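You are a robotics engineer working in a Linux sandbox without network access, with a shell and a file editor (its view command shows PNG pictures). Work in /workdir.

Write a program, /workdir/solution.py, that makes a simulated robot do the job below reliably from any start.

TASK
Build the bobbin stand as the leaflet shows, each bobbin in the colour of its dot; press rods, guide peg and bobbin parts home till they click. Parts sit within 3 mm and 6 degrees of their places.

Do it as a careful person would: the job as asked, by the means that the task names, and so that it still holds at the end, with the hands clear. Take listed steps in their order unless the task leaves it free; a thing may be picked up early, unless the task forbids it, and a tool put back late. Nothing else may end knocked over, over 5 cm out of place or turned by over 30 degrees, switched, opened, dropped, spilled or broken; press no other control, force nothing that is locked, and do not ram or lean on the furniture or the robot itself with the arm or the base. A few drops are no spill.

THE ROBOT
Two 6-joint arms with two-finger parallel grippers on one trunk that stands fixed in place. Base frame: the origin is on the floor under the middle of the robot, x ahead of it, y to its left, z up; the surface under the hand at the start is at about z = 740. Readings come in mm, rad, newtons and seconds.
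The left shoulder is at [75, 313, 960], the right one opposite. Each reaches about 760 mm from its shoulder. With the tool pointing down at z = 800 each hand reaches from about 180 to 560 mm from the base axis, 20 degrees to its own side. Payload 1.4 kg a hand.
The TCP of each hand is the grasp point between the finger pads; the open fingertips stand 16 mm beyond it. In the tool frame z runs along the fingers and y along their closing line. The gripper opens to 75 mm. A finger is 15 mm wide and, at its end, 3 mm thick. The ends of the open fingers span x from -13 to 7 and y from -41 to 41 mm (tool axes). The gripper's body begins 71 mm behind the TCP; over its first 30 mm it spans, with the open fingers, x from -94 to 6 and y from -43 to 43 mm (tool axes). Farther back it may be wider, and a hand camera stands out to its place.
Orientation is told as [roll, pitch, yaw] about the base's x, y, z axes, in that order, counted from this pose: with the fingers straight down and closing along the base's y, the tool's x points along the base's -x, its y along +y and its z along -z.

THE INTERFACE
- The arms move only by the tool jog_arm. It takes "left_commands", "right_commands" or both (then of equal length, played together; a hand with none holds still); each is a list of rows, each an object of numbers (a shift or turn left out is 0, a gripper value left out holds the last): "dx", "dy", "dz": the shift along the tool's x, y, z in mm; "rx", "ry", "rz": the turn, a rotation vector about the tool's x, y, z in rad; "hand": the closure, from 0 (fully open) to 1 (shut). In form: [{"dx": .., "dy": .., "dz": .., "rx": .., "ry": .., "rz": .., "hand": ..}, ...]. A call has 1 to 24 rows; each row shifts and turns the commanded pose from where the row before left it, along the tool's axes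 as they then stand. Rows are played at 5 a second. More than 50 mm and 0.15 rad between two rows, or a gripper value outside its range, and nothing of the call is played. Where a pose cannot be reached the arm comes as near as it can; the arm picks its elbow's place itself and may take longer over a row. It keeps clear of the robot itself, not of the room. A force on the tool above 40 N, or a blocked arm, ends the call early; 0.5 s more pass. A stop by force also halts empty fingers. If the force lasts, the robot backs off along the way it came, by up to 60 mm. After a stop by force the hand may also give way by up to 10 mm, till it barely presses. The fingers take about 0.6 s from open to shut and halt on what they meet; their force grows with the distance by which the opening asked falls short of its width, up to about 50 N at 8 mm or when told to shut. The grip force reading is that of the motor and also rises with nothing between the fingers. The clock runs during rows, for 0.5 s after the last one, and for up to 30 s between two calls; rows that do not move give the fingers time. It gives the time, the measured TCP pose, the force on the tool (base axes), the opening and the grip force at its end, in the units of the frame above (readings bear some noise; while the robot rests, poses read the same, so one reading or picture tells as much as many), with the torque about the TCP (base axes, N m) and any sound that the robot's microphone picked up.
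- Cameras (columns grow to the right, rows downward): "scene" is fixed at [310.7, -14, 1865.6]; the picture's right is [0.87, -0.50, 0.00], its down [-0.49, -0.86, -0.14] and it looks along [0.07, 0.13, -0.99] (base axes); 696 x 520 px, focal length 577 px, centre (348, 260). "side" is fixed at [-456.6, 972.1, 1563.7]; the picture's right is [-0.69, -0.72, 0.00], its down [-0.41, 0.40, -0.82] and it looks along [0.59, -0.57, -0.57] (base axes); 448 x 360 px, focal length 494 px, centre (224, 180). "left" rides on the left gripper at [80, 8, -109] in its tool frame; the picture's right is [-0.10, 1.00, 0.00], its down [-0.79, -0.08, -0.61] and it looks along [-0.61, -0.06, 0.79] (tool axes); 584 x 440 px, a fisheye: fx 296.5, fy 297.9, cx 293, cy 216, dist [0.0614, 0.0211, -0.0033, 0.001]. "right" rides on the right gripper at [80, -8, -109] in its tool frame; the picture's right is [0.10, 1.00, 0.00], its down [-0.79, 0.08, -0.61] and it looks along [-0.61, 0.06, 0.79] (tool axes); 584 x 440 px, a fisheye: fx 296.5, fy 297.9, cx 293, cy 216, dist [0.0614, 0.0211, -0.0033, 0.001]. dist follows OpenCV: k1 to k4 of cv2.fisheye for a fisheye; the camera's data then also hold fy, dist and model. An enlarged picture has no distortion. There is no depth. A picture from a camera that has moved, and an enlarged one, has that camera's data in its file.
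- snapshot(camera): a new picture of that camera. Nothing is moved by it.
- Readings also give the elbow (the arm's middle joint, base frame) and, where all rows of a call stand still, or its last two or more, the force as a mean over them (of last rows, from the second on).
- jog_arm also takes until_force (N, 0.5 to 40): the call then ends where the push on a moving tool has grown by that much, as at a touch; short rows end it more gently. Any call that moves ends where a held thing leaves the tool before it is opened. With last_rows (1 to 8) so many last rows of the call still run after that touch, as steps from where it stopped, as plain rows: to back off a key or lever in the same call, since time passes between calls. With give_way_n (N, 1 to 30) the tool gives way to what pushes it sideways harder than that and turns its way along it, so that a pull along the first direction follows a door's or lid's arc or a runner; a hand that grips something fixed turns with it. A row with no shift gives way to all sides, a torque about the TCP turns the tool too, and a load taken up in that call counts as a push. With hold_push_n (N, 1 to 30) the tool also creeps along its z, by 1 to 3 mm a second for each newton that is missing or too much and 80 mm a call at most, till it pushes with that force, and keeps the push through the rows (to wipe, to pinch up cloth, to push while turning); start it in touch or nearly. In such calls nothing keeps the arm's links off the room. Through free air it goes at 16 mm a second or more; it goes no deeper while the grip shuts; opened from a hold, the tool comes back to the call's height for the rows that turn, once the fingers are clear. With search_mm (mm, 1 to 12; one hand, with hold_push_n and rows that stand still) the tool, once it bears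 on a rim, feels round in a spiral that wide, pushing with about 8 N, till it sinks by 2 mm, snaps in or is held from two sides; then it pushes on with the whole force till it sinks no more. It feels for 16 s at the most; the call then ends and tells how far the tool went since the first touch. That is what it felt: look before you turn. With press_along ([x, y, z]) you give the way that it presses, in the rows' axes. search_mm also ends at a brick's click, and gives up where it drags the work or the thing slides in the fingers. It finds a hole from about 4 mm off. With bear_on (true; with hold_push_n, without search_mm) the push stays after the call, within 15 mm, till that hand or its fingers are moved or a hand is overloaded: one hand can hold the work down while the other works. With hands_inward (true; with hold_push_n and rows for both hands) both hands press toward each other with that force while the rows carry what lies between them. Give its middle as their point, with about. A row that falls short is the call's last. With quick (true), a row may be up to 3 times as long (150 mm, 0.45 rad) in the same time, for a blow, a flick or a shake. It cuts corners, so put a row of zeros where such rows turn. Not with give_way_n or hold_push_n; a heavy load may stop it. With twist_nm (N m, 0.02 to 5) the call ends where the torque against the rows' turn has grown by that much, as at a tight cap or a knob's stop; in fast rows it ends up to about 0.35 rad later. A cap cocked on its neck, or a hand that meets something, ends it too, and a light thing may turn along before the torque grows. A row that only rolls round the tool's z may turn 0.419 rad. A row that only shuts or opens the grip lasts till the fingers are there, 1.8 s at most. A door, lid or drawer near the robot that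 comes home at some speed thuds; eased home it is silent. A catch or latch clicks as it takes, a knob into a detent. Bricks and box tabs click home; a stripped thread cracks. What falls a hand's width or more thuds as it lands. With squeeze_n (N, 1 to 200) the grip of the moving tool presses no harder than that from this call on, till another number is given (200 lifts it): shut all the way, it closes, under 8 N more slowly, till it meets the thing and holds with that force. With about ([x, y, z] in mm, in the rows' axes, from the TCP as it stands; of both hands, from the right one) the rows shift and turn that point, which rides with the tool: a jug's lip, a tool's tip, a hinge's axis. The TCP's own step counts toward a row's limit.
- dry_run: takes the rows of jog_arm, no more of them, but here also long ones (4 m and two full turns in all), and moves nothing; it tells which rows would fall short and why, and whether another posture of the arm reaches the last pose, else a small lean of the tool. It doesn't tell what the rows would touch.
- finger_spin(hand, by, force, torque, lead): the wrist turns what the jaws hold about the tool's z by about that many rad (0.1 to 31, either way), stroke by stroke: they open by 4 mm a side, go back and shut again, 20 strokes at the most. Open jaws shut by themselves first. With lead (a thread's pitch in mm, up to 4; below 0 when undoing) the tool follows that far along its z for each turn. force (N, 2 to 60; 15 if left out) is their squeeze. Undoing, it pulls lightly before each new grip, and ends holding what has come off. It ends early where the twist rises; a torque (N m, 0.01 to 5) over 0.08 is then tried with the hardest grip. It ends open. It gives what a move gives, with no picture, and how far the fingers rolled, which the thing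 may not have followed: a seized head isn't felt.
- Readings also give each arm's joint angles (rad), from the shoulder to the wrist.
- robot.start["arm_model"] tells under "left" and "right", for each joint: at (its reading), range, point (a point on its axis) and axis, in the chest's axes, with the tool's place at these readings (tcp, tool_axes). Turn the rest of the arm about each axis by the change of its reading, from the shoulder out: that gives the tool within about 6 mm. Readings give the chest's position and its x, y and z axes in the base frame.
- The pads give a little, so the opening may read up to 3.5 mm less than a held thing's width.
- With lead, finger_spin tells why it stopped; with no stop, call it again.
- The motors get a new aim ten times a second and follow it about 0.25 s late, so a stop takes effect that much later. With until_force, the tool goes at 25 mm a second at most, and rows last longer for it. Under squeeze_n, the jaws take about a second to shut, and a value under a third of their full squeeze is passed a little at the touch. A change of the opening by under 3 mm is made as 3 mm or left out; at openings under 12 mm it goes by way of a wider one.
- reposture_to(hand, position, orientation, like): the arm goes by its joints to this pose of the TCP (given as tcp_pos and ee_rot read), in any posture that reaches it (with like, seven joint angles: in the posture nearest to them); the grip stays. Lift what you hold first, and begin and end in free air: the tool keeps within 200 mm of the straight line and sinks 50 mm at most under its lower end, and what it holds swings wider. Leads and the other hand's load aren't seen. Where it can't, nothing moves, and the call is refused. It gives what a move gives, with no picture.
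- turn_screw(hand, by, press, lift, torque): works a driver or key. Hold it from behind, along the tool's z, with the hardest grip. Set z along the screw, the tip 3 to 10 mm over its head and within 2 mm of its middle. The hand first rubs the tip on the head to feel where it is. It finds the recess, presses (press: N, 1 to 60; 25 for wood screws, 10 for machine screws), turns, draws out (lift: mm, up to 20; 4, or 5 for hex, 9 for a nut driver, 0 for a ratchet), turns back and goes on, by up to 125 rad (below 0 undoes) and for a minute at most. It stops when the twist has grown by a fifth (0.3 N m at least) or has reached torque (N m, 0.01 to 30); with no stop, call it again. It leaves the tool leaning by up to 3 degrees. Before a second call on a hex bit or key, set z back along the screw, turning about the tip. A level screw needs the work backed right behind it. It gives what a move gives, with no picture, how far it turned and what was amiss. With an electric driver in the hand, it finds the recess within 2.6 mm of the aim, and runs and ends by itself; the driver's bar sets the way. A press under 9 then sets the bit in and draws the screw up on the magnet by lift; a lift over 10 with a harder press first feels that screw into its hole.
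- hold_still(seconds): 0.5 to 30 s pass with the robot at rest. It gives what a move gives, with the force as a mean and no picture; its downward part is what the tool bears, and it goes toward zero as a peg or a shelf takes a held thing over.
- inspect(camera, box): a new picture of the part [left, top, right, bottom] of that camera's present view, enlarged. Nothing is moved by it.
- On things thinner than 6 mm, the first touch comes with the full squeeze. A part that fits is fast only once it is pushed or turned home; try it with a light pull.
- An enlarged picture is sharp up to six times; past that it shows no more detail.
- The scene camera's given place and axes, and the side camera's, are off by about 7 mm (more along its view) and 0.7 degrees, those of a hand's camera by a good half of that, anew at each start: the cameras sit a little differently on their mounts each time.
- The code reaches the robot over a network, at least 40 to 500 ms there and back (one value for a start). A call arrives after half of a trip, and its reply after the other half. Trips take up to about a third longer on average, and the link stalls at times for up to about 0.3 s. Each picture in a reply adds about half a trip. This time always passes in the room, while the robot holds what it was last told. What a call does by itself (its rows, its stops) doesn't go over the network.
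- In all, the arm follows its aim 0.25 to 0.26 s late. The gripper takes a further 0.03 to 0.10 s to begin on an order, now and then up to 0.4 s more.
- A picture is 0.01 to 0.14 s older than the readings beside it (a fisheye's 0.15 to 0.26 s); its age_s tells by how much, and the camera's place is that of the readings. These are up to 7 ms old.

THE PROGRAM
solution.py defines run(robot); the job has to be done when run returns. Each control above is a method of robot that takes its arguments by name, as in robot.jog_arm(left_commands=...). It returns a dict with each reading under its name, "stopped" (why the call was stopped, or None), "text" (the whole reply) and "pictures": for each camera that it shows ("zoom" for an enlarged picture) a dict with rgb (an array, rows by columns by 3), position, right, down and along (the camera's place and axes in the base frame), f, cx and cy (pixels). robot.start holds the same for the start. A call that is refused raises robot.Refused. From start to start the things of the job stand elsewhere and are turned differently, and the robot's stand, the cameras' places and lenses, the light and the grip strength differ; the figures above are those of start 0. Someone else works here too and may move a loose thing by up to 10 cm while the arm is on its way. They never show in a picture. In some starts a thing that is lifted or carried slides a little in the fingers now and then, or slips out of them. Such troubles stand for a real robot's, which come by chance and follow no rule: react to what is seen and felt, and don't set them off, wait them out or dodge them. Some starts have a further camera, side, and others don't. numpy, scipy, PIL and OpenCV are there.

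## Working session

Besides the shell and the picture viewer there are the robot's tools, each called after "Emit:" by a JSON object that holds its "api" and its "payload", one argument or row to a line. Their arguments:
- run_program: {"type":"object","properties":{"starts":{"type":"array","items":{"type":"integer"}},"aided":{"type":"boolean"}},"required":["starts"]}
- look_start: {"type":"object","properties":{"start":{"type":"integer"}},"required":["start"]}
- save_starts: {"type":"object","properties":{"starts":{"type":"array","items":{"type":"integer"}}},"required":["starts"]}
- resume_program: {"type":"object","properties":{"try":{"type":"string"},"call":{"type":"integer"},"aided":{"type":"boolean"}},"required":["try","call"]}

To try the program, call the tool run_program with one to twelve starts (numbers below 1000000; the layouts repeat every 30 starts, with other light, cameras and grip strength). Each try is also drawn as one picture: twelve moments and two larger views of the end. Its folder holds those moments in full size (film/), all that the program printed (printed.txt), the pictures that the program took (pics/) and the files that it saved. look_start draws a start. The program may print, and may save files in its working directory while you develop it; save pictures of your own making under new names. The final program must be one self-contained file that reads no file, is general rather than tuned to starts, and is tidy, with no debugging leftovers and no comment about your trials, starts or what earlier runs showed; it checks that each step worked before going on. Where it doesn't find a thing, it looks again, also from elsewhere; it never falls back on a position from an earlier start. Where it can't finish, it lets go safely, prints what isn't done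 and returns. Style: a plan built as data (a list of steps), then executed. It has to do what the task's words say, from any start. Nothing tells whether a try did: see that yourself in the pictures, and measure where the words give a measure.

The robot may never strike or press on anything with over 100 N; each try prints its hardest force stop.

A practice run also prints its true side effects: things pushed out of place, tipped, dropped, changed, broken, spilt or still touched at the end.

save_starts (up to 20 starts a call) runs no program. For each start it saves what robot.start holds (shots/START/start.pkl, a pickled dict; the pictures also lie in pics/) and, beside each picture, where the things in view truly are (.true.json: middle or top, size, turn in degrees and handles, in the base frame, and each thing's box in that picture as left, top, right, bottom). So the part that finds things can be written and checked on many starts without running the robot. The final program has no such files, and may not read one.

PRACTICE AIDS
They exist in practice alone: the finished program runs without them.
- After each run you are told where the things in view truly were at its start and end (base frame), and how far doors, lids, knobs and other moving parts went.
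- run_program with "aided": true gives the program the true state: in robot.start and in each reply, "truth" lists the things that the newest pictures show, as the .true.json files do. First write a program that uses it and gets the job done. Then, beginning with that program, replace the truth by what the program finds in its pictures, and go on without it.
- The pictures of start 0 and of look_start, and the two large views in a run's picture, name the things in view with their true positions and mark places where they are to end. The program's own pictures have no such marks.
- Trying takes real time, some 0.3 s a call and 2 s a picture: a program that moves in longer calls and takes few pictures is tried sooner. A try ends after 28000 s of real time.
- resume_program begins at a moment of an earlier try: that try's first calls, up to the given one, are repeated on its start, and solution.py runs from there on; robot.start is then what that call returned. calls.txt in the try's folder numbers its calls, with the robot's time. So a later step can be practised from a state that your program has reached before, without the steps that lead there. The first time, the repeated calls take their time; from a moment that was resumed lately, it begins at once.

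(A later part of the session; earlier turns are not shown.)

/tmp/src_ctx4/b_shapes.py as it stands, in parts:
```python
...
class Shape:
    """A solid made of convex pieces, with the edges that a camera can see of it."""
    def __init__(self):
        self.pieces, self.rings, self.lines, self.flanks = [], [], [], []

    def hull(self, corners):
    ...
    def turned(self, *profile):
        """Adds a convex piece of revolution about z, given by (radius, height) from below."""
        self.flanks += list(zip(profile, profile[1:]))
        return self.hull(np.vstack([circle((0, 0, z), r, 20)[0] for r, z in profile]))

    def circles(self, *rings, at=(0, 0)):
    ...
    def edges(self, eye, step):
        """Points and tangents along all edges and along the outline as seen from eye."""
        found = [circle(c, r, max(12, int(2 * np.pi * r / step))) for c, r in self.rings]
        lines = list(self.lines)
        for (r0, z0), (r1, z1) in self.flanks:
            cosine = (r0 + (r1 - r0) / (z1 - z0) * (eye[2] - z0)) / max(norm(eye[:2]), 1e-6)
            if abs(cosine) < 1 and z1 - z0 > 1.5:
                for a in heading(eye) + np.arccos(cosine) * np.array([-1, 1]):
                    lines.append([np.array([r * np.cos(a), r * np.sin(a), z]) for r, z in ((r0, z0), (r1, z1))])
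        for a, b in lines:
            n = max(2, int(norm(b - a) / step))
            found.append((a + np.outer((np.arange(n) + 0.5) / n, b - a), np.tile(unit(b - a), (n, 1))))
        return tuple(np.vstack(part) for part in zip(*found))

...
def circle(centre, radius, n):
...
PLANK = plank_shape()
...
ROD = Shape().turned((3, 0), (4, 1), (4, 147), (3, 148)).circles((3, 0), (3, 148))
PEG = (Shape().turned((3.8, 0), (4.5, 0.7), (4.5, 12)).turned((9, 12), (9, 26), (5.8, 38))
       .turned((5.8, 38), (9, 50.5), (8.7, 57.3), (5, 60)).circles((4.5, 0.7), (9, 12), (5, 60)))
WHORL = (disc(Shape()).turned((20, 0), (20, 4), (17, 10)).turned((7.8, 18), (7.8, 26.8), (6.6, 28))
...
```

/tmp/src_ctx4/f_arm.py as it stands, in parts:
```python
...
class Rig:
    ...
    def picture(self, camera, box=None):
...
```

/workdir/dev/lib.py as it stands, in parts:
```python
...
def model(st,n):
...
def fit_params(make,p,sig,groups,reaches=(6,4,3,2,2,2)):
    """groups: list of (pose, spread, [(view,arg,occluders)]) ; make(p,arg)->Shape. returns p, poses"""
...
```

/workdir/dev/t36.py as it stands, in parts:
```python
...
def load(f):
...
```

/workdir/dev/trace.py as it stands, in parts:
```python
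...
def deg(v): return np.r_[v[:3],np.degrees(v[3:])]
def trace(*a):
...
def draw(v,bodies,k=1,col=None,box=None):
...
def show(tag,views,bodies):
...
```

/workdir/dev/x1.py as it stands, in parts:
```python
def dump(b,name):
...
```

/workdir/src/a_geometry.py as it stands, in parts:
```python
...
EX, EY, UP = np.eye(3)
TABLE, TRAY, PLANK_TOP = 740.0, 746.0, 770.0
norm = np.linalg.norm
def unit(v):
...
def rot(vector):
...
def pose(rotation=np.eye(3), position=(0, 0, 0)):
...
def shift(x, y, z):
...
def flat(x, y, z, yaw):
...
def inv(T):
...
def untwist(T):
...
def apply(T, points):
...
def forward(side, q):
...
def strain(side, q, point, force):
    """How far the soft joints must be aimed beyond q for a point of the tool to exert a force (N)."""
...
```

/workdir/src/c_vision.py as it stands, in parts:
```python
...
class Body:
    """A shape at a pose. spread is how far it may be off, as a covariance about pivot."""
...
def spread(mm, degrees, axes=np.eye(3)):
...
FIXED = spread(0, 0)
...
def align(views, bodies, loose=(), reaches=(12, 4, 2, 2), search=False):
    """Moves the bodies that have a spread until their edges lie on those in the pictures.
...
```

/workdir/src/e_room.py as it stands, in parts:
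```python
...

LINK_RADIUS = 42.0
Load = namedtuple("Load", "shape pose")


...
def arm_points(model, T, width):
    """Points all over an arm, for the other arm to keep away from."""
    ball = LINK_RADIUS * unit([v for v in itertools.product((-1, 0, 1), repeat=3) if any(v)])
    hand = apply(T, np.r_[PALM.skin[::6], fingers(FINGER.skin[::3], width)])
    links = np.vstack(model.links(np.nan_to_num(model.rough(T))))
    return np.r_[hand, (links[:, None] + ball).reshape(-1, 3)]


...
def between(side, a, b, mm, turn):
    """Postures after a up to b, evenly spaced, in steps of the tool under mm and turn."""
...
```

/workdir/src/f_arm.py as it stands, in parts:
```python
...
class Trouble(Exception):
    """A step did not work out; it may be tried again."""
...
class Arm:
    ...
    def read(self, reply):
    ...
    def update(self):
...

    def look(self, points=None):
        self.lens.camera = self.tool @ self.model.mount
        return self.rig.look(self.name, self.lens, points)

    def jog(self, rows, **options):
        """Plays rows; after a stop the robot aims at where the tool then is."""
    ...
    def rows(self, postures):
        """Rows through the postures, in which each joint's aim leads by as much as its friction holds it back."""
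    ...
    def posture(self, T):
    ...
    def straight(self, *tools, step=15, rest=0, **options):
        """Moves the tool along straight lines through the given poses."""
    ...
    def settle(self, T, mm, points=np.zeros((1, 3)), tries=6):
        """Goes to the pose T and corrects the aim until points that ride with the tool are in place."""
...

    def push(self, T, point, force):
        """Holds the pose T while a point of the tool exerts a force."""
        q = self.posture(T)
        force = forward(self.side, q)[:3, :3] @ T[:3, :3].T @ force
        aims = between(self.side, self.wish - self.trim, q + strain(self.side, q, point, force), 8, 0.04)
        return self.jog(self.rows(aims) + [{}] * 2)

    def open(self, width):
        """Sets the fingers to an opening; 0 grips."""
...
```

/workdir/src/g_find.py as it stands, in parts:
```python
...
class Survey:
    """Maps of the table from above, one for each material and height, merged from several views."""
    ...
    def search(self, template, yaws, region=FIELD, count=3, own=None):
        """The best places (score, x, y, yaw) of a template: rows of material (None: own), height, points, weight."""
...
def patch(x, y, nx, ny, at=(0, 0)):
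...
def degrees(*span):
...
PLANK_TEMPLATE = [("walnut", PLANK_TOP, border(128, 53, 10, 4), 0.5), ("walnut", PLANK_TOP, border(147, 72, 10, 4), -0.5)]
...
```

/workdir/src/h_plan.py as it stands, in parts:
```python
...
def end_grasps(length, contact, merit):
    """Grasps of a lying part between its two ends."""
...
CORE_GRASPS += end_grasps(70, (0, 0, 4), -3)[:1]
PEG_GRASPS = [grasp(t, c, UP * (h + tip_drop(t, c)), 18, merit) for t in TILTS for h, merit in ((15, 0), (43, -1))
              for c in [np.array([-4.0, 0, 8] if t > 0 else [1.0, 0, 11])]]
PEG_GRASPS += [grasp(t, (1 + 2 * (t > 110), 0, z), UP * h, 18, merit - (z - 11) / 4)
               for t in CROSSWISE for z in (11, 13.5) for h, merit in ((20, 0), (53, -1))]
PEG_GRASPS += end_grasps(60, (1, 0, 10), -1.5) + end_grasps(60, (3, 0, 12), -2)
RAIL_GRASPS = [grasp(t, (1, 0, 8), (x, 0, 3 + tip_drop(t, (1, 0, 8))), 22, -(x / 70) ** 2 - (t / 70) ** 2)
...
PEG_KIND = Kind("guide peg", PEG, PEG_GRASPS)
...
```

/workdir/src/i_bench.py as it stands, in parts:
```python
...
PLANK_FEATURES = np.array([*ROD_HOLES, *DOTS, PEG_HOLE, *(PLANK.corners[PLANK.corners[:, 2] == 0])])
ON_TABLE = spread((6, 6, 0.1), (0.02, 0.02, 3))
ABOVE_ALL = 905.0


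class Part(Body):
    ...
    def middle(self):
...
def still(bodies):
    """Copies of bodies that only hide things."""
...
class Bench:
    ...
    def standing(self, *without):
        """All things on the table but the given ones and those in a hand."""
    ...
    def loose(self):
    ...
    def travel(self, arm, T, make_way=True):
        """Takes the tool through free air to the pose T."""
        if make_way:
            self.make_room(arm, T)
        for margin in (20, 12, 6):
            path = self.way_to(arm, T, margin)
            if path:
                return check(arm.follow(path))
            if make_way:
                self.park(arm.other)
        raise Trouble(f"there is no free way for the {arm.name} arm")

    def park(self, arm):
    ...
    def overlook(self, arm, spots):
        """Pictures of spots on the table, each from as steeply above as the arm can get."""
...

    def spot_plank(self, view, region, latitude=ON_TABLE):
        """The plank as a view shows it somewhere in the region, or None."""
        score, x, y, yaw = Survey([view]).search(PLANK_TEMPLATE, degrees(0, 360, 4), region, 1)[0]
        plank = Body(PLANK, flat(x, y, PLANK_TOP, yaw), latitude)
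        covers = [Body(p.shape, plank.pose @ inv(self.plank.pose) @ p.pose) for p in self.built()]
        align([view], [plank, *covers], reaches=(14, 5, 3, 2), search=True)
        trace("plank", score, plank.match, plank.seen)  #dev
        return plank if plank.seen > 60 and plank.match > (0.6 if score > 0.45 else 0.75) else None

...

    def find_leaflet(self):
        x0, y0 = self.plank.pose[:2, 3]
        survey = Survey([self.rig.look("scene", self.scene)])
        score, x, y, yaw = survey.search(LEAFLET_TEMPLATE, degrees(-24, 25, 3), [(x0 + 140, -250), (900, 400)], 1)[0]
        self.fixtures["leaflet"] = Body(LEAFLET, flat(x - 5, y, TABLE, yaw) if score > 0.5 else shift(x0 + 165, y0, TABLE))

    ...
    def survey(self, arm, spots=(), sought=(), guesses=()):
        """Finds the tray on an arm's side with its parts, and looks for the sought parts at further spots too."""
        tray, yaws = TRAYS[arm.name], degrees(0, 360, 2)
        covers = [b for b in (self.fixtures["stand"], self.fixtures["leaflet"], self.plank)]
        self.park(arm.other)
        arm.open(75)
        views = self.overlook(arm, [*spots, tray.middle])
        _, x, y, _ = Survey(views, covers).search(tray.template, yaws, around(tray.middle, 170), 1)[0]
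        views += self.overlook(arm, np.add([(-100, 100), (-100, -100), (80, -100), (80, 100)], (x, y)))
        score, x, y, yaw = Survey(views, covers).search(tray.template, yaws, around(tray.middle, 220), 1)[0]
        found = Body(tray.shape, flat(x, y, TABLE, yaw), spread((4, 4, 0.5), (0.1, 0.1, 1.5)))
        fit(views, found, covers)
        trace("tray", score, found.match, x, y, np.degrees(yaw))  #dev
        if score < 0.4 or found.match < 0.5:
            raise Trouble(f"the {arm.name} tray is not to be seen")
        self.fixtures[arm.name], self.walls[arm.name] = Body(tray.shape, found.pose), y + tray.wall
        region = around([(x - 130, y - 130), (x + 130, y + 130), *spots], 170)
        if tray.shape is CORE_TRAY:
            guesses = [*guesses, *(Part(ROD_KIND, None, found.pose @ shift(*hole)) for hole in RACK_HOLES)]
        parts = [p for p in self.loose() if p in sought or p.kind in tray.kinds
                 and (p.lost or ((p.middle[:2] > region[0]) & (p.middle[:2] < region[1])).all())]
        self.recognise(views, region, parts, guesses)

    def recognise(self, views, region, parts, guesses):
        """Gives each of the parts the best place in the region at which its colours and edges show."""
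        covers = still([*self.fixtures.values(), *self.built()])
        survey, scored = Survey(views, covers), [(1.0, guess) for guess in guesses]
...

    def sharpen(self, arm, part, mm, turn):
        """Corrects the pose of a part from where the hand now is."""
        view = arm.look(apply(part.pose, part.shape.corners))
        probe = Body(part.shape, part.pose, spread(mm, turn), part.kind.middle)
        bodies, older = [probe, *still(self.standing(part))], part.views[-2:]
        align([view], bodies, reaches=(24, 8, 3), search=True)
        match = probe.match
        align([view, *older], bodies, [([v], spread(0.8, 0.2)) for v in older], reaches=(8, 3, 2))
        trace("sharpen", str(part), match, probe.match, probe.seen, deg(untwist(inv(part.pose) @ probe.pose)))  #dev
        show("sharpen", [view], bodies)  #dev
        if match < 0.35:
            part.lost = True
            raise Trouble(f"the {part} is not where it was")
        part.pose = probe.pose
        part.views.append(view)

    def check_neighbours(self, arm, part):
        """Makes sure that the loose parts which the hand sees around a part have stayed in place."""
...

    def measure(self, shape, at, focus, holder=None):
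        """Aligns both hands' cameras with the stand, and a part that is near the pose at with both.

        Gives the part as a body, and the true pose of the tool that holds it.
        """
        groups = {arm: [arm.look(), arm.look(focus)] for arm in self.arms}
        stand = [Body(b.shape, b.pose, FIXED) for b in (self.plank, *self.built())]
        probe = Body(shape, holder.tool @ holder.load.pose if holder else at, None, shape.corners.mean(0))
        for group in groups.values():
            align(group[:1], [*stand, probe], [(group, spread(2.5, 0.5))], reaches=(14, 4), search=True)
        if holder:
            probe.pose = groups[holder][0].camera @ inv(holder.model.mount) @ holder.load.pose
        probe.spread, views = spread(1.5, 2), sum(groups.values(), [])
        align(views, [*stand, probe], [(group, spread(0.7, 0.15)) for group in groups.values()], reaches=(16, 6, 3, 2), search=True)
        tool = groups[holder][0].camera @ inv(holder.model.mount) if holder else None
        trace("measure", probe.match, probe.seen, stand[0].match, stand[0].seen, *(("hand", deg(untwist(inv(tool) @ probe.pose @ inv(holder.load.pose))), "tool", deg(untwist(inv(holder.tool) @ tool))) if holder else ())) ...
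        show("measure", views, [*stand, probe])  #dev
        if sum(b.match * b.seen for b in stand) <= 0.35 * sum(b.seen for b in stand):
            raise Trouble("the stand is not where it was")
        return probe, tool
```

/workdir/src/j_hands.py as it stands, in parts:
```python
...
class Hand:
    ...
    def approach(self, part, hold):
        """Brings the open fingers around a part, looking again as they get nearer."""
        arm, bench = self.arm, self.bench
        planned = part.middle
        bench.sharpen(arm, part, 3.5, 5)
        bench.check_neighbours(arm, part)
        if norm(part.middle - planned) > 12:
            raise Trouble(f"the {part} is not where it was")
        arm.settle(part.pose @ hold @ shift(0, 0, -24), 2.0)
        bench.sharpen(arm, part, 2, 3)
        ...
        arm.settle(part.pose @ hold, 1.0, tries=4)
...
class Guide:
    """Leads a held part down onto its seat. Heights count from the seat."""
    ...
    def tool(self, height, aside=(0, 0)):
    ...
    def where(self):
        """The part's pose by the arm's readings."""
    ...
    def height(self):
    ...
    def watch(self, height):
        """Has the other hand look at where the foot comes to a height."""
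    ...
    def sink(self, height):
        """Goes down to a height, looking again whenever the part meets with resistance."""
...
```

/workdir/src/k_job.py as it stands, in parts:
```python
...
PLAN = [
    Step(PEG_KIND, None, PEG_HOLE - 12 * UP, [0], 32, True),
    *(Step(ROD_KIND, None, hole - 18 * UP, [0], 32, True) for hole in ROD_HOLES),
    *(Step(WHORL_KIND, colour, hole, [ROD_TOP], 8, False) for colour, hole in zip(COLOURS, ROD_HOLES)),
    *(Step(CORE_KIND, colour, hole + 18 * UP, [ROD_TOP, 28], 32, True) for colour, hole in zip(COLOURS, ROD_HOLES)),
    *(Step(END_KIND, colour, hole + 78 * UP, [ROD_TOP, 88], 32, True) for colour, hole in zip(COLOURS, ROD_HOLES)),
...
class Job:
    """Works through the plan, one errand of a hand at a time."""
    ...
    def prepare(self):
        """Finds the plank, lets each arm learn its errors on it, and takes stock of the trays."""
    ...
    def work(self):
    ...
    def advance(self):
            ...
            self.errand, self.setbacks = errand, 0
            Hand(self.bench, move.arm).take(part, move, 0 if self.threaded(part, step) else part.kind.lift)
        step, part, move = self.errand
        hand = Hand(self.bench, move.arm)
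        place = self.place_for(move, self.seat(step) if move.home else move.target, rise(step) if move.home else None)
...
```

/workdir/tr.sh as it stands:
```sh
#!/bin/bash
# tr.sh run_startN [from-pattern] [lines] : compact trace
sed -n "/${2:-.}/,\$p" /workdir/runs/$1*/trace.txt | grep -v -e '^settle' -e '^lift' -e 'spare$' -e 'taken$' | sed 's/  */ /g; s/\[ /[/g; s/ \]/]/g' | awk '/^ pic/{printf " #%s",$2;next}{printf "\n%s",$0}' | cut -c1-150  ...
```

View /tmp/a.jpg

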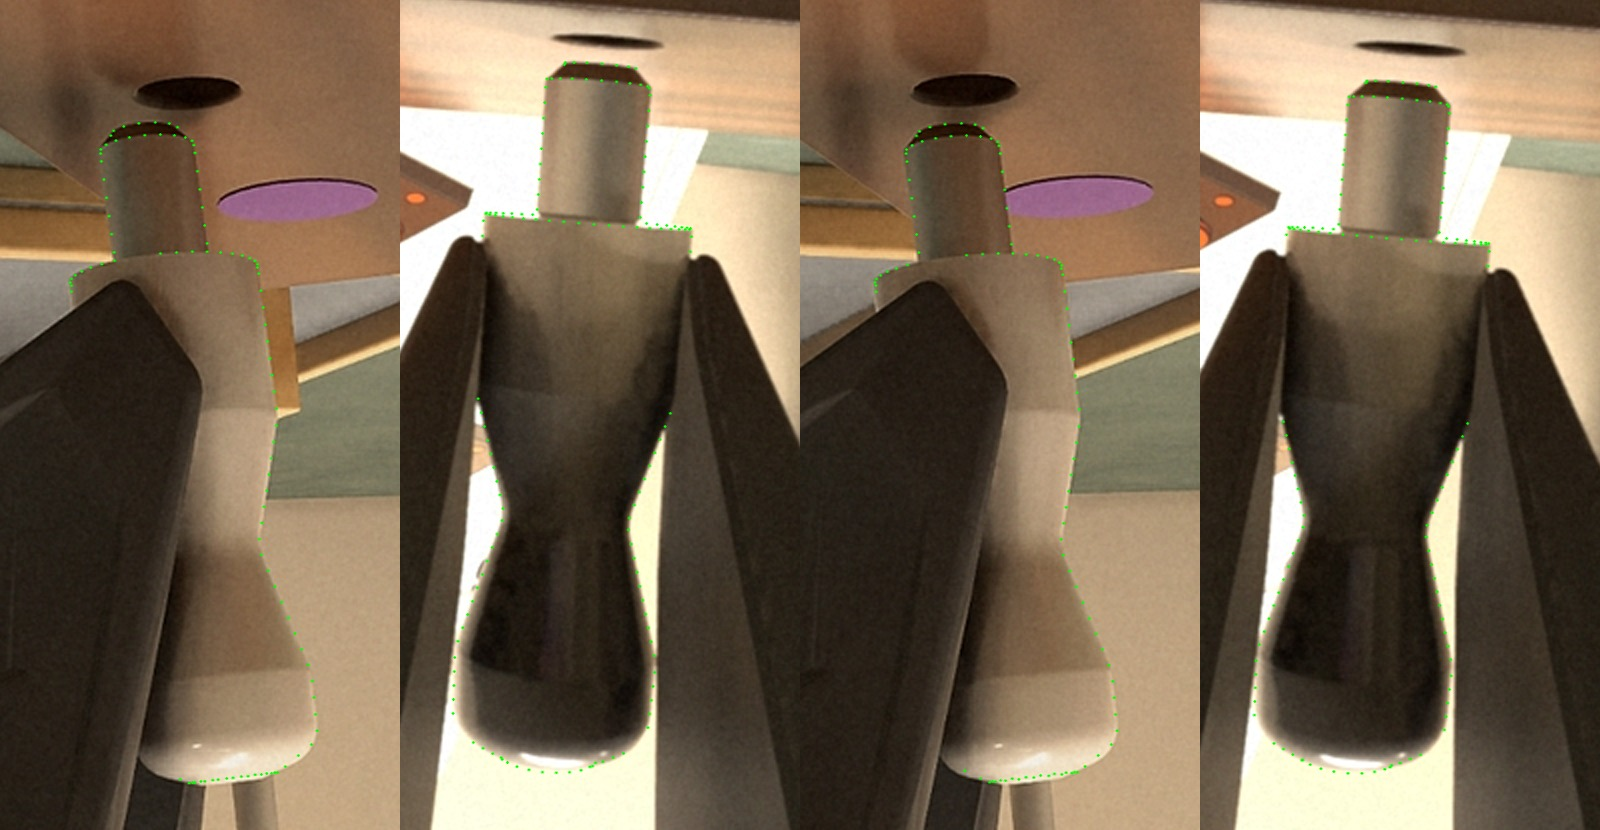

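```bash
cd /workdir && python3 - <<'EOF'
import re
def sub(f,a,b,n=1):
    s=open(f).read(); assert s.count(a)>=1,(f,a); open(f,'w').write(s.replace(a,b) if n==0 else s.replace(a,b,n))
sub('src/b_shapes.py','''PEG = (Shape().turned((3.8, 0), (4.5, 0.7), (4.5, 12)).turned((9, 12), (9, 26), (5.8, 38))
       .turned((5.8, 38), (9, 50.5), (8.7, 57.3), (5, 60)).circles((4.5, 0.7), (9, 12), (5, 60)))''',
'''PEG = (Shape().turned((3.2, 0), (4.4, 1.4), (4.4, 12.9)).turned((8.9, 12.9), (8.9, 27), (5.4, 38.9))
       .turned((5.4, 38.9), (8.95, 51.4), (8.7, 57.9), (4.5, 60.6)).circles((3.2, 0), (4.4, 1.4), (8.9, 12.9), (4.5, 60.6)))''')
sub('src/h_plan.py','((15, 0), (43, -1))','((16, 0), (44, -1))')
sub('src/h_plan.py','((20, 0), (53, -1))','((21, 0), (54, -1))')
sub('src/k_job.py','PEG_HOLE - 12 * UP','PEG_HOLE - 13 * UP')
sub('src/e_room.py','''LINK_RADIUS = 42.0
''','''LINK_RADIUS = 42.0
BALL = LINK_RADIUS * unit([v for v in itertools.product((-1, 0, 1), repeat=3) if any(v)])
''')
sub('src/e_room.py','''    ball = LINK_RADIUS * unit([v for v in itertools.product((-1, 0, 1), repeat=3) if any(v)])
''','')
sub('src/e_room.py','(links[:, None] + ball)','(links[:, None] + BALL)')
sub('src/f_arm.py','''    def look(self, points=None):
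        self.lens''','''    def bulk(self):
        """The arm's links and what the hand holds, as bodies."""
        links = [Body(Shape().hull((axis[:, None] + BALL).reshape(-1, 3)), np.eye(4)) for axis in self.model.links(self.q)]
        return links + ([Body(self.load.shape, self.tool @ self.load.pose)] if self.load else [])

    def look(self, points=None):
        self.lens''')
s=open('src/i_bench.py').read()
a=s.index('    def spot_plank'); b=s.index('    def find_leaflet')
s=s[:a]+'''    def align_plank(self, view, near, latitude=ON_TABLE, covers=()):
        """The plank with its edges laid on those in a view, starting from the pose near."""
        plank = Body(PLANK, near, latitude)
        built = [Body(p.shape, near @ inv(self.plank.pose) @ p.pose) for p in self.built()]
        align([view], [plank, *built, *covers], reaches=(14, 5, 3, 2), search=True)
        trace("plank", plank.match, plank.seen)  #dev
        return plank

    def spot_plank(self, view, region, latitude=ON_TABLE):
        """The plank as a view shows it somewhere in the region, or None."""
        hits = Survey([view]).search(PLANK_TEMPLATE, degrees(0, 360, 4), region)
        found = [(score, self.align_plank(view, flat(x, y, PLANK_TOP, yaw), latitude))
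                 for score, x, y, yaw in hits if score >= hits[0][0] - 0.15]
        score, plank = max(found, key=lambda hit: hit[0] + hit[1].match)
        trace("  spotted", score, plank.match, plank.seen)  #dev
        return plank if plank.seen > 60 and plank.match > (0.6 if score > 0.55 else 0.72) else None

    def find_plank(self):
        """Looks for the plank from above, moving the arms aside if it is not seen in its place; tells whether it has moved."""
        nearest_first = sorted(self.arms, key=lambda arm: abs(arm.tool[1, 3]))
        for arm in (None, *nearest_first):
            if arm:
                self.park(arm)
            view = self.rig.look("scene", self.scene)
            plank = self.plank and self.align_plank(view, self.plank.pose, covers=sum((a.bulk() for a in self.arms), []))
            if plank and plank.match > 0.65 and plank.seen > 90:
                break
        else:
            plank = self.spot_plank(view, [(180, -280), (700, 380)])
        if not plank:
            raise Trouble("the plank is not to be seen")
        self.plank = self.plank or Body(PLANK, plank.pose)
        move = plank.pose @ inv(self.plank.pose)
        features = apply(self.plank.pose, PLANK_FEATURES)
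        trace("  plank moved by", norm(apply(move, features) - features, axis=1).max())  #dev
        if norm(apply(move, features) - features, axis=1).max() < 4:
            return False
        for body in (self.plank, *self.built()):
            body.pose = move @ body.pose
        return True

'''+s[b:]
s=s.replace('''        self.park(arm.other)
        arm.model.looks, mounts = [], []''','''        self.park(arm.other)
        self.find_plank()
        arm.model.looks, mounts = [], []''')
open('src/i_bench.py','w').write(s)
sub('src/k_job.py','''part.kind.lift)
        step, part, move = self.errand''','''part.kind.lift)
            checkpoint(self)  #dev
        step, part, move = self.errand''')
EOF
cat > dev/xt.py <<'EOF'
CALLS=[0]
def tilt_of(T): return round(np.degrees(np.arctan2(-T[2,0],-T[2,2])))
class Counted:
    def __init__(s,r): s.r=r; s.Refused=r.Refused; s.start=dict(r.start)
    def __getattr__(s,k):
        def f(**a):
            CALLS[0]+=1; return getattr(s.r,k)(**a)
        return f
def named_():
    N={k:v for k,v in globals().items() if isinstance(v,(Shape,Kind)) or isinstance(v,type) and v.__module__==Shape.__module__ or v is FIXED}
    N.update({f'PLAN{i}':s for i,s in enumerate(PLAN)}); return N
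def checkpoint(job):
    ids={id(v):k for k,v in named_().items()}
    class P(pickle.Pickler):
        def persistent_id(s,o):
            if isinstance(o,Counted): return 'robot'
            if isinstance(o,np.ndarray) and o.size>100000: return 'big'
            return ids.get(id(o))
    with open(f'c{CALLS[0]:04d}.pkl','wb') as f: P(f).dump(job)
    trace('CHECKPOINT',CALLS[0],'cpu',round(time.process_time()))
def unpickle(folder,call,R=None):
    N=named_(); N.update(robot=R,big=None)
    class U(pickle.Unpickler):
        def persistent_load(s,k): return N[k]
    job=U(open(f'/workdir/runs/{folder}/c{call:04d}.pkl','rb')).load()
    for p in job.bench.parts: p.views=[]
    return job
def restore(robot,folder,call):
    CALLS[0]=call; return unpickle(folder,call,Counted(robot))
run_=run
def run(robot): run_(Counted(robot))
EOF
cat > dev/x7.py <<'EOF'
def run(robot):
    job=Job(Counted(robot)); job.prepare(); checkpoint(job)
    def stop(self): 
        checkpoint(job); raise SystemError('stop')
    Guide.lead=stop
    try: job.work()
    except SystemError: pass
EOF
./build.py dev/xt.py dev/x7.py
```

```text
2040 lines
```

Emit:
{"api": "run_program", "payload": {
  "starts": [0,3,10]
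}}

```text
start 0: the program ran to its end; ended at 227 s after 125 calls; force stops 0; side effects: kate peg is still touched; picture: runs/028_start0/film.png
truly, at the start (base frame, mm): bobbin stand plank middle [374.0, 146.0, 755.0], turned -52.0 degrees; orange bobbin whorl middle [218.0, 581.0, 760.0], turned -97.0 degrees; teal bobbin whorl middle [452.0, 365.0, 760.0], turned 131.0 degrees; purple bobbin whorl middle [293.0, 523.0, 760.0], turned 179.0 degrees; beech top rail middle [327.0, -198.0, 756.0], turned -79.0 degrees; white guide peg middle [246.0, -190.0, 755.0], turned -118.0 degrees; steel bobbin rod middle [452.0, -105.0, 820.0], turned -93.0 degrees; orange bobbin core middle [209.0, -136.0, 763.0], turned -130.0 degrees; orange bobbin end middle [374.0, 483.0, 761.0], turned -168.0 degrees; steel bobbin rod middle [450.0, -155.0, 820.0], turned -93.0 degrees; teal bobbin core middle [395.0, -145.0, 763.0], turned -146.0 degrees; teal bobbin end middle [417.0, 582.0, 761.0], turned -177.0 degrees; steel bobbin rod middle [447.0, -205.0, 820.0], turned -93.0 degrees; purple bobbin core middle [235.0, -80.0, 763.0], turned -91.0 degrees; purple bobbin end middle [343.0, 375.0, 761.0], turned -180.0 degrees; bobbin end tray middle [348.0, 483.0, 748.0], turned -97.0 degrees
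truly, at the end (base frame, mm): bobbin stand plank middle [374.0, 146.0, 755.0], turned -52.0 degrees; orange bobbin whorl middle [218.0, 581.0, 760.0], turned -97.0 degrees; teal bobbin whorl middle [452.0, 365.0, 760.0], turned 131.0 degrees; purple bobbin whorl middle [293.0, 523.0, 760.0], turned 179.0 degrees; beech top rail middle [327.0, -198.0, 756.0], turned -79.0 degrees; white guide peg middle [367.0, 86.0, 828.0], turned -132.0 degrees; steel bobbin rod middle [452.0, -105.0, 820.0], turned -93.0 degrees; orange bobbin core middle [209.0, -136.0, 763.0], turned -130.0 degrees; orange bobbin end middle [374.0, 483.0, 761.0], turned -168.0 degrees; steel bobbin rod middle [450.0, -155.0, 820.0], turned -93.0 degrees; teal bobbin core middle [395.0, -145.0, 763.0], turned -146.0 degrees; teal bobbin end middle [417.0, 582.0, 761.0], turned -177.0 degrees; steel bobbin rod middle [447.0, -205.0, 820.0], turned -93.0 degrees; purple bobbin core middle [235.0, -80.0, 763.0], turned -91.0 degrees; purple bobbin end middle [343.0, 375.0, 761.0], turned -180.0 degrees; bobbin core tray middle [328.0, -178.0, 755.0], turned -93.0 degrees
Trying again: the guide peg is not where it was.

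start 3: the program ran to its end; ended at 298 s after 149 calls; force stops 0; side effects: kate peg is still touched; picture: runs/028_start3/film.png
truly, at the start (base frame, mm): bobbin stand plank middle [463.0, -22.0, 755.0], turned 120.0 degrees; orange bobbin whorl middle [239.0, 359.0, 760.0], turned 159.0 degrees; teal bobbin whorl middle [449.0, 239.0, 760.0], turned -10.0 degrees; purple bobbin whorl middle [388.0, 432.0, 760.0], turned -159.0 degrees; beech top rail middle [417.0, -362.0, 756.0], turned -89.0 degrees; white guide peg middle [238.0, -467.0, 758.0], turned -27.0 degrees; steel bobbin rod middle [510.0, -280.0, 820.0], turned -89.0 degrees; orange bobbin core middle [462.0, -448.0, 763.0], turned -135.0 degrees; orange bobbin end middle [290.0, 262.0, 761.0], turned 80.0 degrees; steel bobbin rod middle [511.0, -330.0, 820.0], turned -89.0 degrees; teal bobbin core middle [303.0, -369.0, 763.0], turned 54.0 degrees; teal bobbin end middle [466.0, 358.0, 761.0], turned -14.0 degrees; steel bobbin rod middle [512.0, -380.0, 820.0], turned -89.0 degrees; purple bobbin core middle [324.0, -321.0, 763.0], turned -78.0 degrees; purple bobbin end middle [373.0, 272.0, 762.0], turned -99.0 degrees; bobbin core tray middle [392.0, -362.0, 755.0], turned -89.0 degrees
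truly, at the end (base frame, mm): bobbin stand plank middle [463.0, -22.0, 755.0], turned 120.0 degrees; orange bobbin whorl middle [239.0, 359.0, 760.0], turned 159.0 degrees; teal bobbin whorl middle [449.0, 239.0, 760.0], turned -10.0 degrees; purple bobbin whorl middle [388.0, 432.0, 760.0], turned -159.0 degrees; beech top rail middle [417.0, -362.0, 756.0], turned -89.0 degrees; white guide peg middle [476.0, 38.0, 837.0], turned 88.0 degrees; steel bobbin rod middle [510.0, -280.0, 820.0], turned -89.0 degrees; orange bobbin core middle [462.0, -448.0, 763.0], turned -135.0 degrees; orange bobbin end middle [290.0, 262.0, 761.0], turned 80.0 degrees; steel bobbin rod middle [511.0, -330.0, 820.0], turned -89.0 degrees; teal bobbin core middle [303.0, -369.0, 763.0], turned 54.0 degrees; teal bobbin end middle [466.0, 358.0, 761.0], turned -14.0 degrees; steel bobbin rod middle [512.0, -380.0, 820.0], turned -89.0 degrees; purple bobbin core middle [324.0, -321.0, 763.0], turned -78.0 degrees; purple bobbin end middle [373.0, 272.0, 762.0], turned -99.0 degrees; bobbin core tray middle [392.0, -362.0, 755.0], turned -89.0 degrees
Trying again: the guide peg is not where it was.

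start 10: the program ran to its end; ended at 234 s after 106 calls; force stops 0; side effects: kate peg is still touched; picture: runs/028_start10/film.png
truly, at the start (base frame, mm): bobbin stand plank middle [392.0, 65.0, 755.0], turned -22.0 degrees; orange bobbin whorl middle [272.0, 415.0, 760.0], turned -55.0 degrees; teal bobbin whorl middle [490.0, 298.0, 760.0], turned 101.0 degrees; purple bobbin whorl middle [414.0, 405.0, 760.0], turned -22.0 degrees; beech top rail middle [419.0, -263.0, 756.0], turned -93.0 degrees; white guide peg middle [565.0, -437.0, 749.0], turned 90.0 degrees; steel bobbin rod middle [518.0, -188.0, 820.0], turned -93.0 degrees; orange bobbin core middle [295.0, -260.0, 763.0], turned -33.0 degrees; orange bobbin end middle [247.0, 273.0, 761.0], turned 77.0 degrees; steel bobbin rod middle [515.0, -238.0, 820.0], turned -93.0 degrees; teal bobbin core middle [236.0, -347.0, 781.0], turned -45.0 degrees; teal bobbin end middle [544.0, 413.0, 761.0], turned 98.0 degrees; steel bobbin rod middle [512.0, -288.0, 820.0], turned -93.0 degrees; purple bobbin core middle [341.0, -171.0, 763.0], turned -90.0 degrees; purple bobbin end middle [397.0, 290.0, 762.0], turned -90.0 degrees; bobbin end tray middle [397.0, 350.0, 748.0], turned -90.0 degrees
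truly, at the end (base frame, mm): bobbin stand plank middle [392.0, 65.0, 755.0], turned -22.0 degrees; orange bobbin whorl middle [272.0, 415.0, 760.0], turned -55.0 degrees; teal bobbin whorl middle [490.0, 298.0, 760.0], turned 101.0 degrees; purple bobbin whorl middle [414.0, 405.0, 760.0], turned -22.0 degrees; beech top rail middle [419.0, -263.0, 756.0], turned -93.0 degrees; white guide peg middle [421.0, 8.0, 826.0], turned 47.0 degrees; steel bobbin rod middle [518.0, -188.0, 820.0], turned -93.0 degrees; orange bobbin core middle [295.0, -260.0, 763.0], turned -33.0 degrees; orange bobbin end middle [247.0, 273.0, 761.0], turned 77.0 degrees; steel bobbin rod middle [515.0, -238.0, 820.0], turned -93.0 degrees; teal bobbin core middle [236.0, -347.0, 781.0], turned -45.0 degrees; teal bobbin end middle [544.0, 413.0, 761.0], turned 98.0 degrees; steel bobbin rod middle [512.0, -288.0, 820.0], turned -93.0 degrees; purple bobbin core middle [341.0, -171.0, 763.0], turned -90.0 degrees; purple bobbin end middle [397.0, 290.0, 762.0], turned -90.0 degrees; bobbin core tray middle [394.0, -262.0, 755.0], turned -93.0 degrees
```

```bash
cd /workdir; for s in 0 3 10; do echo "-- $s"; ./tr.sh 028_start$s CHECKPOINT 32 | grep -v neighbour; done
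```

```text
-- 0

CHECKPOINT 85 cpu 26
plank 0.77 196
 plank moved by 2.46
=== guide peg right -2.92 -4 0 rest 134.1
sharpen guide peg 0.35 0.34 158 [0.2 2.53 1.32 0.07 4.26 0.] #3
TROUBLE the guide peg is not where it was
plank 0.88 214
 plank moved by 0.09
tray 0.97 0.82 334.0 -186.0 268.0
 guess rod 1.0 0.91 [457.78 -111.5 820.4] 
 guess rod 1.0 0.87 [452.84 -211.71 818.53] 
 guess rod 1.0 0.86 [455.27 -161.55 819.95] 
 guess rail 0.97 0.84 [334.35 -207.41 757.77] 
 guess teal core 0.98 0.8 [400.25 -153.08 764.92] 
 guess guide peg 0.96 0.74 [252.53 -199.55 753.5] 
 guess purple core 0.96 0.72 [239.41 -89.13 763.49] 
 guess orange core 0.96 0.62 [214.28 -145.2 762.74]  #4
=== guide peg right -0.92 -22 62 seat 190.6
sharpen guide peg 0.75 0.75 170 [-9.59 2.55 -0.52 1.55 6.49 0.] #5
sharpen guide peg 0.69 0.48 319 [0.36 0.08 1.09 0.02 -0.08 0.] #6
grip 16.9 [0.24 -0.02 0.19]
feel 0.77 141 [-0.4 -0.51 0.63 0.63 0.37 -0.44] #7
CHECKPOINT 122 cpu 53
feel 0.75 141 [-0.06 0.12 -0.01 -0.13 0.04 0.05] #8
CHECKPOINT 125 cpu 54

-- 3

CHECKPOINT 83 cpu 27
plank 1.0 214
 plank moved by 0.08
=== guide peg right -2.17 -19 -15 rest 159.6
sharpen guide peg 0.59 0.73 161 [1.51 -3.64 1.98 -6.52 9.02 0.03] #3
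sharpen guide peg 0.76 0.74 321 [-0.73 -0.32 0.49 -0.13 -0.04 0.] #4
grip 16.9 [0.78 0.22 0.79]
feel 0.73 130 [-0.44 -0.47 -0.11 0.33 -0.25 0.62] #5
CHECKPOINT 99 cpu 35
CHECKPOINT 105 cpu 36
plank 0.99 214
 plank moved by 0.02
=== guide peg right -0.88 -28 62 seat 210.7
sharpen guide peg 0.18 0.17 155 [0.31 2.66 0.7 1.08 0.29 -0.01] #6
TROUBLE the guide peg is not where it was
plank 0.99 214
 plank moved by 0.13
tray 0.98 0.79 392.0 -348.0 272.0
 guess rod 1.0 0.94 [508.98 -264.49 821.66] 
 guess rod 1.0 0.89 [509.43 -315.17 821.95] 
 guess rod 1.0 0.85 [510.31 -364.1 822.05] 
 guess rail 0.88 0.88 [415.79 -346.45 757.21] 
 guess purple core 0.97 0.74 [323.02 -307.33 763.65] 
 guess teal core 0.98 0.71 [301.33 -355.28 762.3] 
 guess orange core 0.9 0.65 [462.06 -433.32 763.15] 
 guess guide peg 0.99 0.48 [307.56 -13.16 748.85]  #7
=== guide peg left -0.35 47 -40 seat 256.0
sharpen guide peg 0.73 0.72 78 [0.99 -1.27 2.45 -0.27 -1.2 -0.01] #8
sharpen guide peg 0.65 0.67 155 [0.25 -0.03 -0.47 0. -0.47 -0.] #9

-- 10

CHECKPOINT 85 cpu 24
plank 1.0 214
 plank moved by 0.22
=== guide peg right -1.07 46 -40 seat 186.1
sharpen guide peg 0.66 0.65 79 [2.52 -0.99 1.38 1.47 -3.05 -0.02] #3
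sharpen guide peg 0.61 0.59 156 [0.11 0.09 0.46 0.29 -0.44 -0.] #4
grip 16.3 [-0.2 0.11 0.19]
feel 0.21 38 [0.78 -0.17 0.61 0.38 0.27 0.16]
feel 0.25 36 [1.61 1.05 -0.68 0.62 5.13 1.3]
feel 0.26 23 [-1.78 -1.19 -2.48 -1.39 5.69 -2.06] #5
CHECKPOINT 103 cpu 25
feel 0.24 33 [-0.29 -0.28 -0.06 0.58 2.94 0.21]
feel 0.16 32 [0.15 0.9 0.32 0.12 6.38 0.78]
feel 0.3 23 [1.04 -2. -3.04 -2.16 5.59 -3.18] #6
CHECKPOINT 106 cpu 29
```

```bash
cd /workdir && python3 dev/sheet.py /tmp/a.jpg 3 runs/028_start0/v003* runs/028_start0/v005* runs/028_start0/v006* runs/028_start3/v006* runs/028_start3/v008* runs/028_start10/v006* && python3 -c "
import cv2; a=cv2.imread('/tmp/a.jpg'); print(a.shape); cv2.imwrite('/tmp/a.jpg',cv2.resize(a,None,fx=1400/a.shape[1],fy=1400/a.shape[1],interpolation=cv2.INTER_AREA))"; ./tr.sh 028_start0 tray 22 | grep -e peg -e tray
```

```text
(1000, 1500, 3)
tray 0.91 0.78 350.0 476.0 84.0
```

View /tmp/a.jpg

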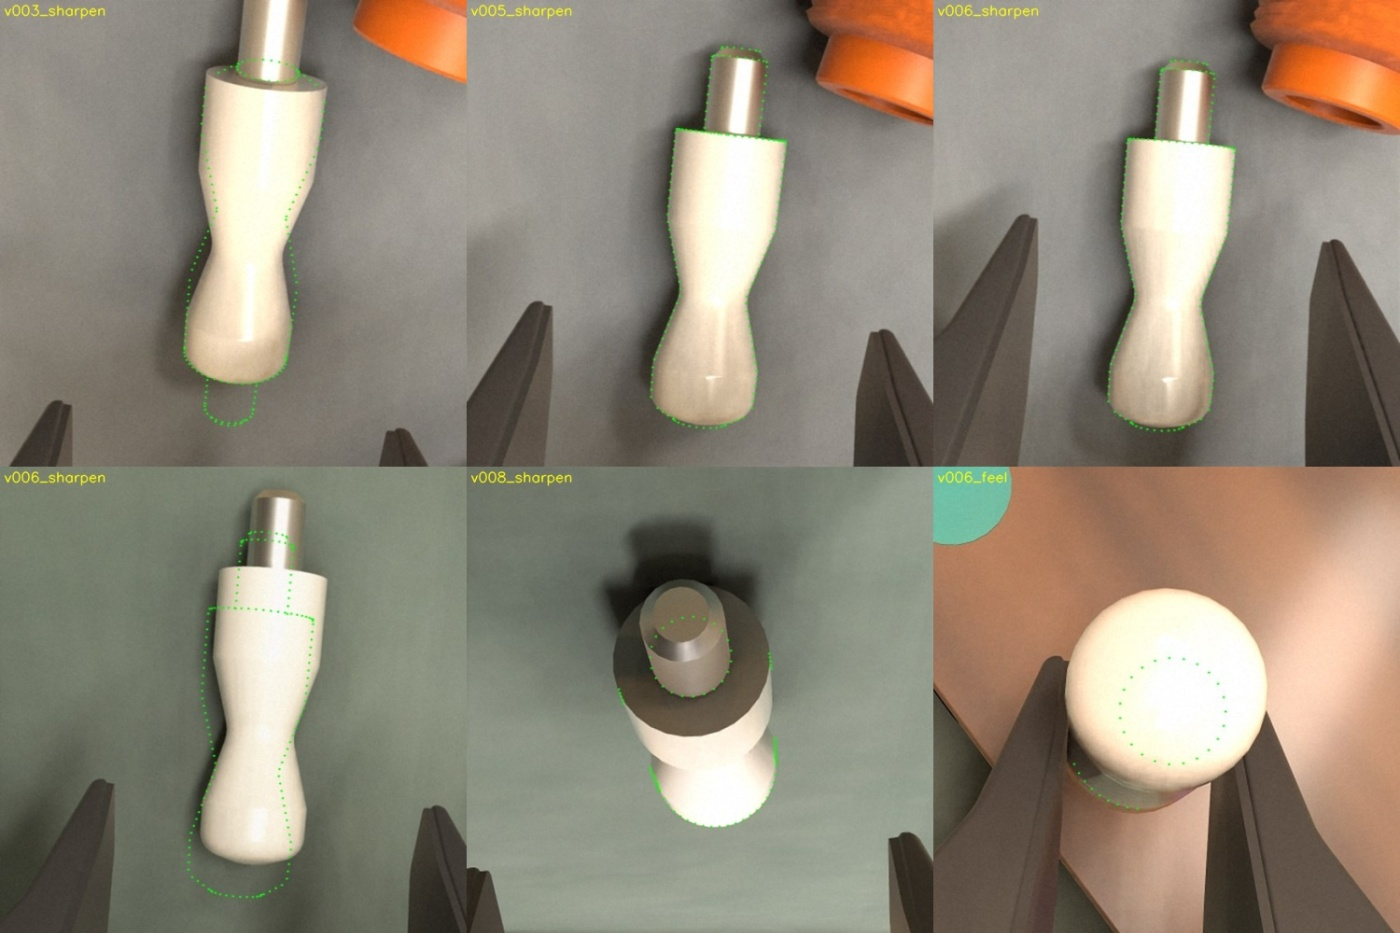

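```bash
cd /workdir && cat > dev/ed.py <<'EOF'
def sub(f,a,b):
    f='/workdir/src/'+f if '/' not in f else f
    s=open(f).read(); assert s.count(a)==1,(f,s.count(a),a); open(f,'w').write(s.replace(a,b))
def block(f,first,upto,new):
    f='/workdir/src/'+f; s=open(f).read(); a=s.index(first); b=s.index(upto,a+1) if upto else len(s); open(f,'w').write(s[:a]+new+s[b:])
EOF
python3 - <<'EOF'
exec(open('dev/ed.py').read())
sub('b_shapes.py','self.pieces, self.rings, self.lines, self.flanks = [], [], [], []','self.pieces, self.rings, self.lines, self.flanks, self.creases = [], [], [], [], []')
sub('b_shapes.py','''        self.flanks += list(zip(profile, profile[1:]))
''','''        self.flanks += list(zip(profile, profile[1:]))
        self.creases += list(zip(profile, profile[1:], profile[2:]))
''')
sub('b_shapes.py','''        lines = list(self.lines)
''','''        for below, (r, z), above in self.creases:
            if not any(c[2] == z and radius == r for c, radius in self.rings):
                points, tangents = circle(UP * z, r, max(12, int(2 * np.pi * r / step)))
                out, up = points[:, :2] @ eye[:2] / r - r, eye[2] - z
                turning = np.prod([out * (z1 - z) - up * (r1 - r) for r1, z1 in (below, above)], 0) > 0
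                found.append((points[turning], tangents[turning]))
        lines = list(self.lines)
''')
EOF
cat >> dev/t36.py <<'EOF'
def make(p,arg):
    r2,z2,r3,z3,r4,z4,r5,z5=p
    return (Shape().turned((3.2,0),(4.4,1.4),(4.4,12.9)).turned((8.9,12.9),(8.9,27),(5.4,38.9)).turned((5.4,38.9),(r2,z2),(r3,z3),(r4,z4),(r5,z5),(1,z5+.05))
       .circles((3.2,0),(4.4,1.4),(8.9,12.9)))
groups=[(T,spread(.5,1),g[2]) for g,T in zip(groups,Ts)]
p,Ts=fit_params(make,[8.9,51.4,8.9,56.5,7.3,59.5,4,60.65],0.3,groups,reaches=(3,3,2,2))
S=make(p,None)
ims=[np.hstack([draw(v,[Body(S,T,1)],2)[800:1130,c:c+400] for (v,_,_),c in zip(g[2],(400,400))]) for g,T in list(zip(groups,Ts))[1:2]]
cv2.imwrite('/tmp/a.jpg',np.hstack(ims),[1,92])
EOF
python3 dev/t36.py | tail -2
```

```text
match 0.65 p [ 8.85 51.31  8.94 56.55  7.18 59.19  3.89 60.61] 
   sd [0.04 0.16 0.04 0.12 0.12 0.08 0.21 0.08]
```

View /tmp/a.jpg

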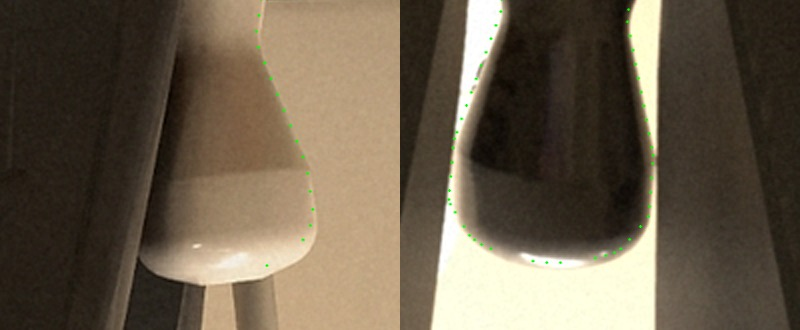

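```bash
cd /workdir && python3 - <<'EOF'
exec(open('dev/ed.py').read())
block('b_shapes.py','PEG = (','WHORL =','''PEG = (Shape().turned((3.2, 0), (4.4, 1.4), (4.4, 12.9)).turned((8.9, 12.9), (8.9, 27), (5.4, 38.9))
       .turned((5.4, 38.9), (8.9, 51.4), (8.9, 56.5), (7.3, 59.3), (4, 60.7), (1, 61)).circles((3.2, 0), (4.4, 1.4), (8.9, 12.9)))
''')
sub('h_plan.py','end_grasps(60, (1, 0, 10), -1.5) + end_grasps(60, (3, 0, 12), -2)','end_grasps(61, (1, 0, 10), -1.5) + end_grasps(61, (3, 0, 12), -2)')
block('i_bench.py','    def sharpen','    def measure','''    def examine(self, arm, peg):
        """Tells from a close look from above which end of the lying peg is which."""
        views = self.overlook(arm, [peg.middle[:2]])
        views += [arm.look(peg.middle + patch(45, 45, 2, 2) @ np.eye(2, 3)) for _ in views]
        reverse = shift(0, 0, 2 * PEG_BODY) @ pose(rot(EX * np.pi))
        probes = [Body(PEG, peg.pose @ turn, spread(4, 8), peg.kind.middle) for turn in (np.eye(4), reverse)]
        for probe, view in itertools.product(probes, views):
            align([view], [probe, *still(self.standing(peg))], reaches=(16, 6, 3), search=True)
        best = max(probes, key=lambda probe: probe.match)
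        trace("examine", *(p.match for p in probes), deg(untwist(inv(peg.pose) @ best.pose)))  #dev
        show("examine", views[1:], [best])  #dev
        peg.pose, peg.lost = best.pose, best.match < 0.45

    def sharpen(self, arm, part, mm, turn):
        """Corrects the pose of a part from an enlarged picture."""
        view = arm.look(apply(part.pose, part.shape.corners))
        probe = Body(part.shape, part.pose, spread(mm, turn), part.kind.middle)
        bodies, older = [probe, *still(self.standing(part))], part.views[-2:]
        align([view], bodies, reaches=(24, 8, 3), search=True)
        match = probe.match
        align([view, *older], bodies, [([v], spread(0.8, 0.2)) for v in older], reaches=(8, 3, 2))
        trace("sharpen", str(part), match, probe.match, probe.seen, deg(untwist(inv(part.pose) @ probe.pose)))  #dev
        show("sharpen", [view], bodies)  #dev
        if match < 0.4:
            raise Trouble(f"the {part} is not where it was")
        part.pose = probe.pose
        part.views.append(view)

    def look_round(self, arm, part):
        """Finds a part again from nearby, and makes sure that the loose parts around it have stayed in place."""
        view = arm.look()
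        probe = Body(part.shape, part.pose, spread((6, 6, 2.5), 6), part.kind.middle)
        align([view], [probe, *still(self.standing(part))], reaches=(24, 8, 3), search=True)
        trace("round", probe.match, probe.seen, probe.pose[:3, 3] - part.pose[:3, 3])  #dev
        part.pose = probe.pose
        for other in self.loose():
            if other is not part and not other.lost and norm(other.middle - part.middle) < 180:
                probe = Body(other.shape, other.pose, spread(3, 2), other.kind.middle)
                align([view], [probe, *still(self.standing(other))], reaches=(12, 4, 2), search=True)
                trace("  neighbour", str(other), probe.match, probe.seen)  #dev
                if probe.seen > 40 and probe.match < 0.3:
                    other.lost = True
                    raise Trouble(f"the {other} is not where it was")

''')
sub('i_bench.py','''        self.recognise(views, region, parts, guesses)
''','''        self.recognise(views, region, parts, guesses)
        for part in parts:
            if part.kind is PEG_KIND and not part.lost:
                self.examine(arm, part)
''')
sub('i_bench.py','ABOVE_ALL = 905.0\n','ABOVE_ALL = 905.0\nPEG_BODY = 37.0\n')
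sub('j_hands.py','''        bench.sharpen(arm, part, 3.5, 5)
        bench.check_neighbours(arm, part)
''','''        bench.look_round(arm, part)
        bench.sharpen(arm, part, 3, 5)
''')
sub('f_arm.py','''    def push(self, T, point, force):
        """Holds the pose T while a point of the tool exerts a force."""
        q = self.posture(T)
        force = forward(self.side, q)[:3, :3] @ T[:3, :3].T @ force
        aims = between(self.side, self.wish - self.trim, q + strain(self.side, q, point, force), 8, 0.04)
        return self.jog(self.rows(aims) + [{}] * 2)
''','''    def push(self, T, point, *forces):
        """Holds the pose T while a point of the tool exerts one force after another."""
        q, aims = self.posture(T), [self.wish - self.trim]
        for force in np.array(forces) @ T[:3, :3] @ forward(self.side, q)[:3, :3].T:
            aims += [*between(self.side, aims[-1], q + strain(self.side, q, point, force), 8, 0.04)]
            aims.append(aims[-1])
        return self.jog(self.rows(aims[1:]) + [{}])
''')
EOF
cat > dev/x8.py <<'EOF'
def run(robot):
    job=restore(robot,'028_start0',125)
    def lead(g):
        arm=g.arm; H=g.gates[0]
        g.watch(H); g.look(H); g.sink(H+6); g.look(H)
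        arm.settle(g.tool(H+2.5),1.0,apply(arm.load.pose,g.feet)); g.look(H)
        arm.straight(g.tool(H-4),step=1.5); idle=arm.force
        def rep(t): trace(t,'h',g.height(),'xy',(apply(g.where(),g.foot)-g.seat)[:2],'lean',np.degrees(g.where()[:2,2]),'F',arm.force,g.clicked)
        rep('dip'); g.look(H); rep('seen')
        pt=apply(arm.load.pose,g.foot)
        for f in (1,2,3,5,7,10,14,18):
            arm.push(g.tool(max(g.height()-1,0)),pt,-f*UP); rep(f'push {f}')
            if g.clicked: break
        arm.push(g.tool(g.height()),pt,0*UP); rep('free'); g.look(0); rep('seen')
        raise SystemError
    Guide.lead=lead
    try: job.work()
    except SystemError: pass
EOF
./build.py dev/xt.py dev/x8.py
```

```text
2079 lines
```

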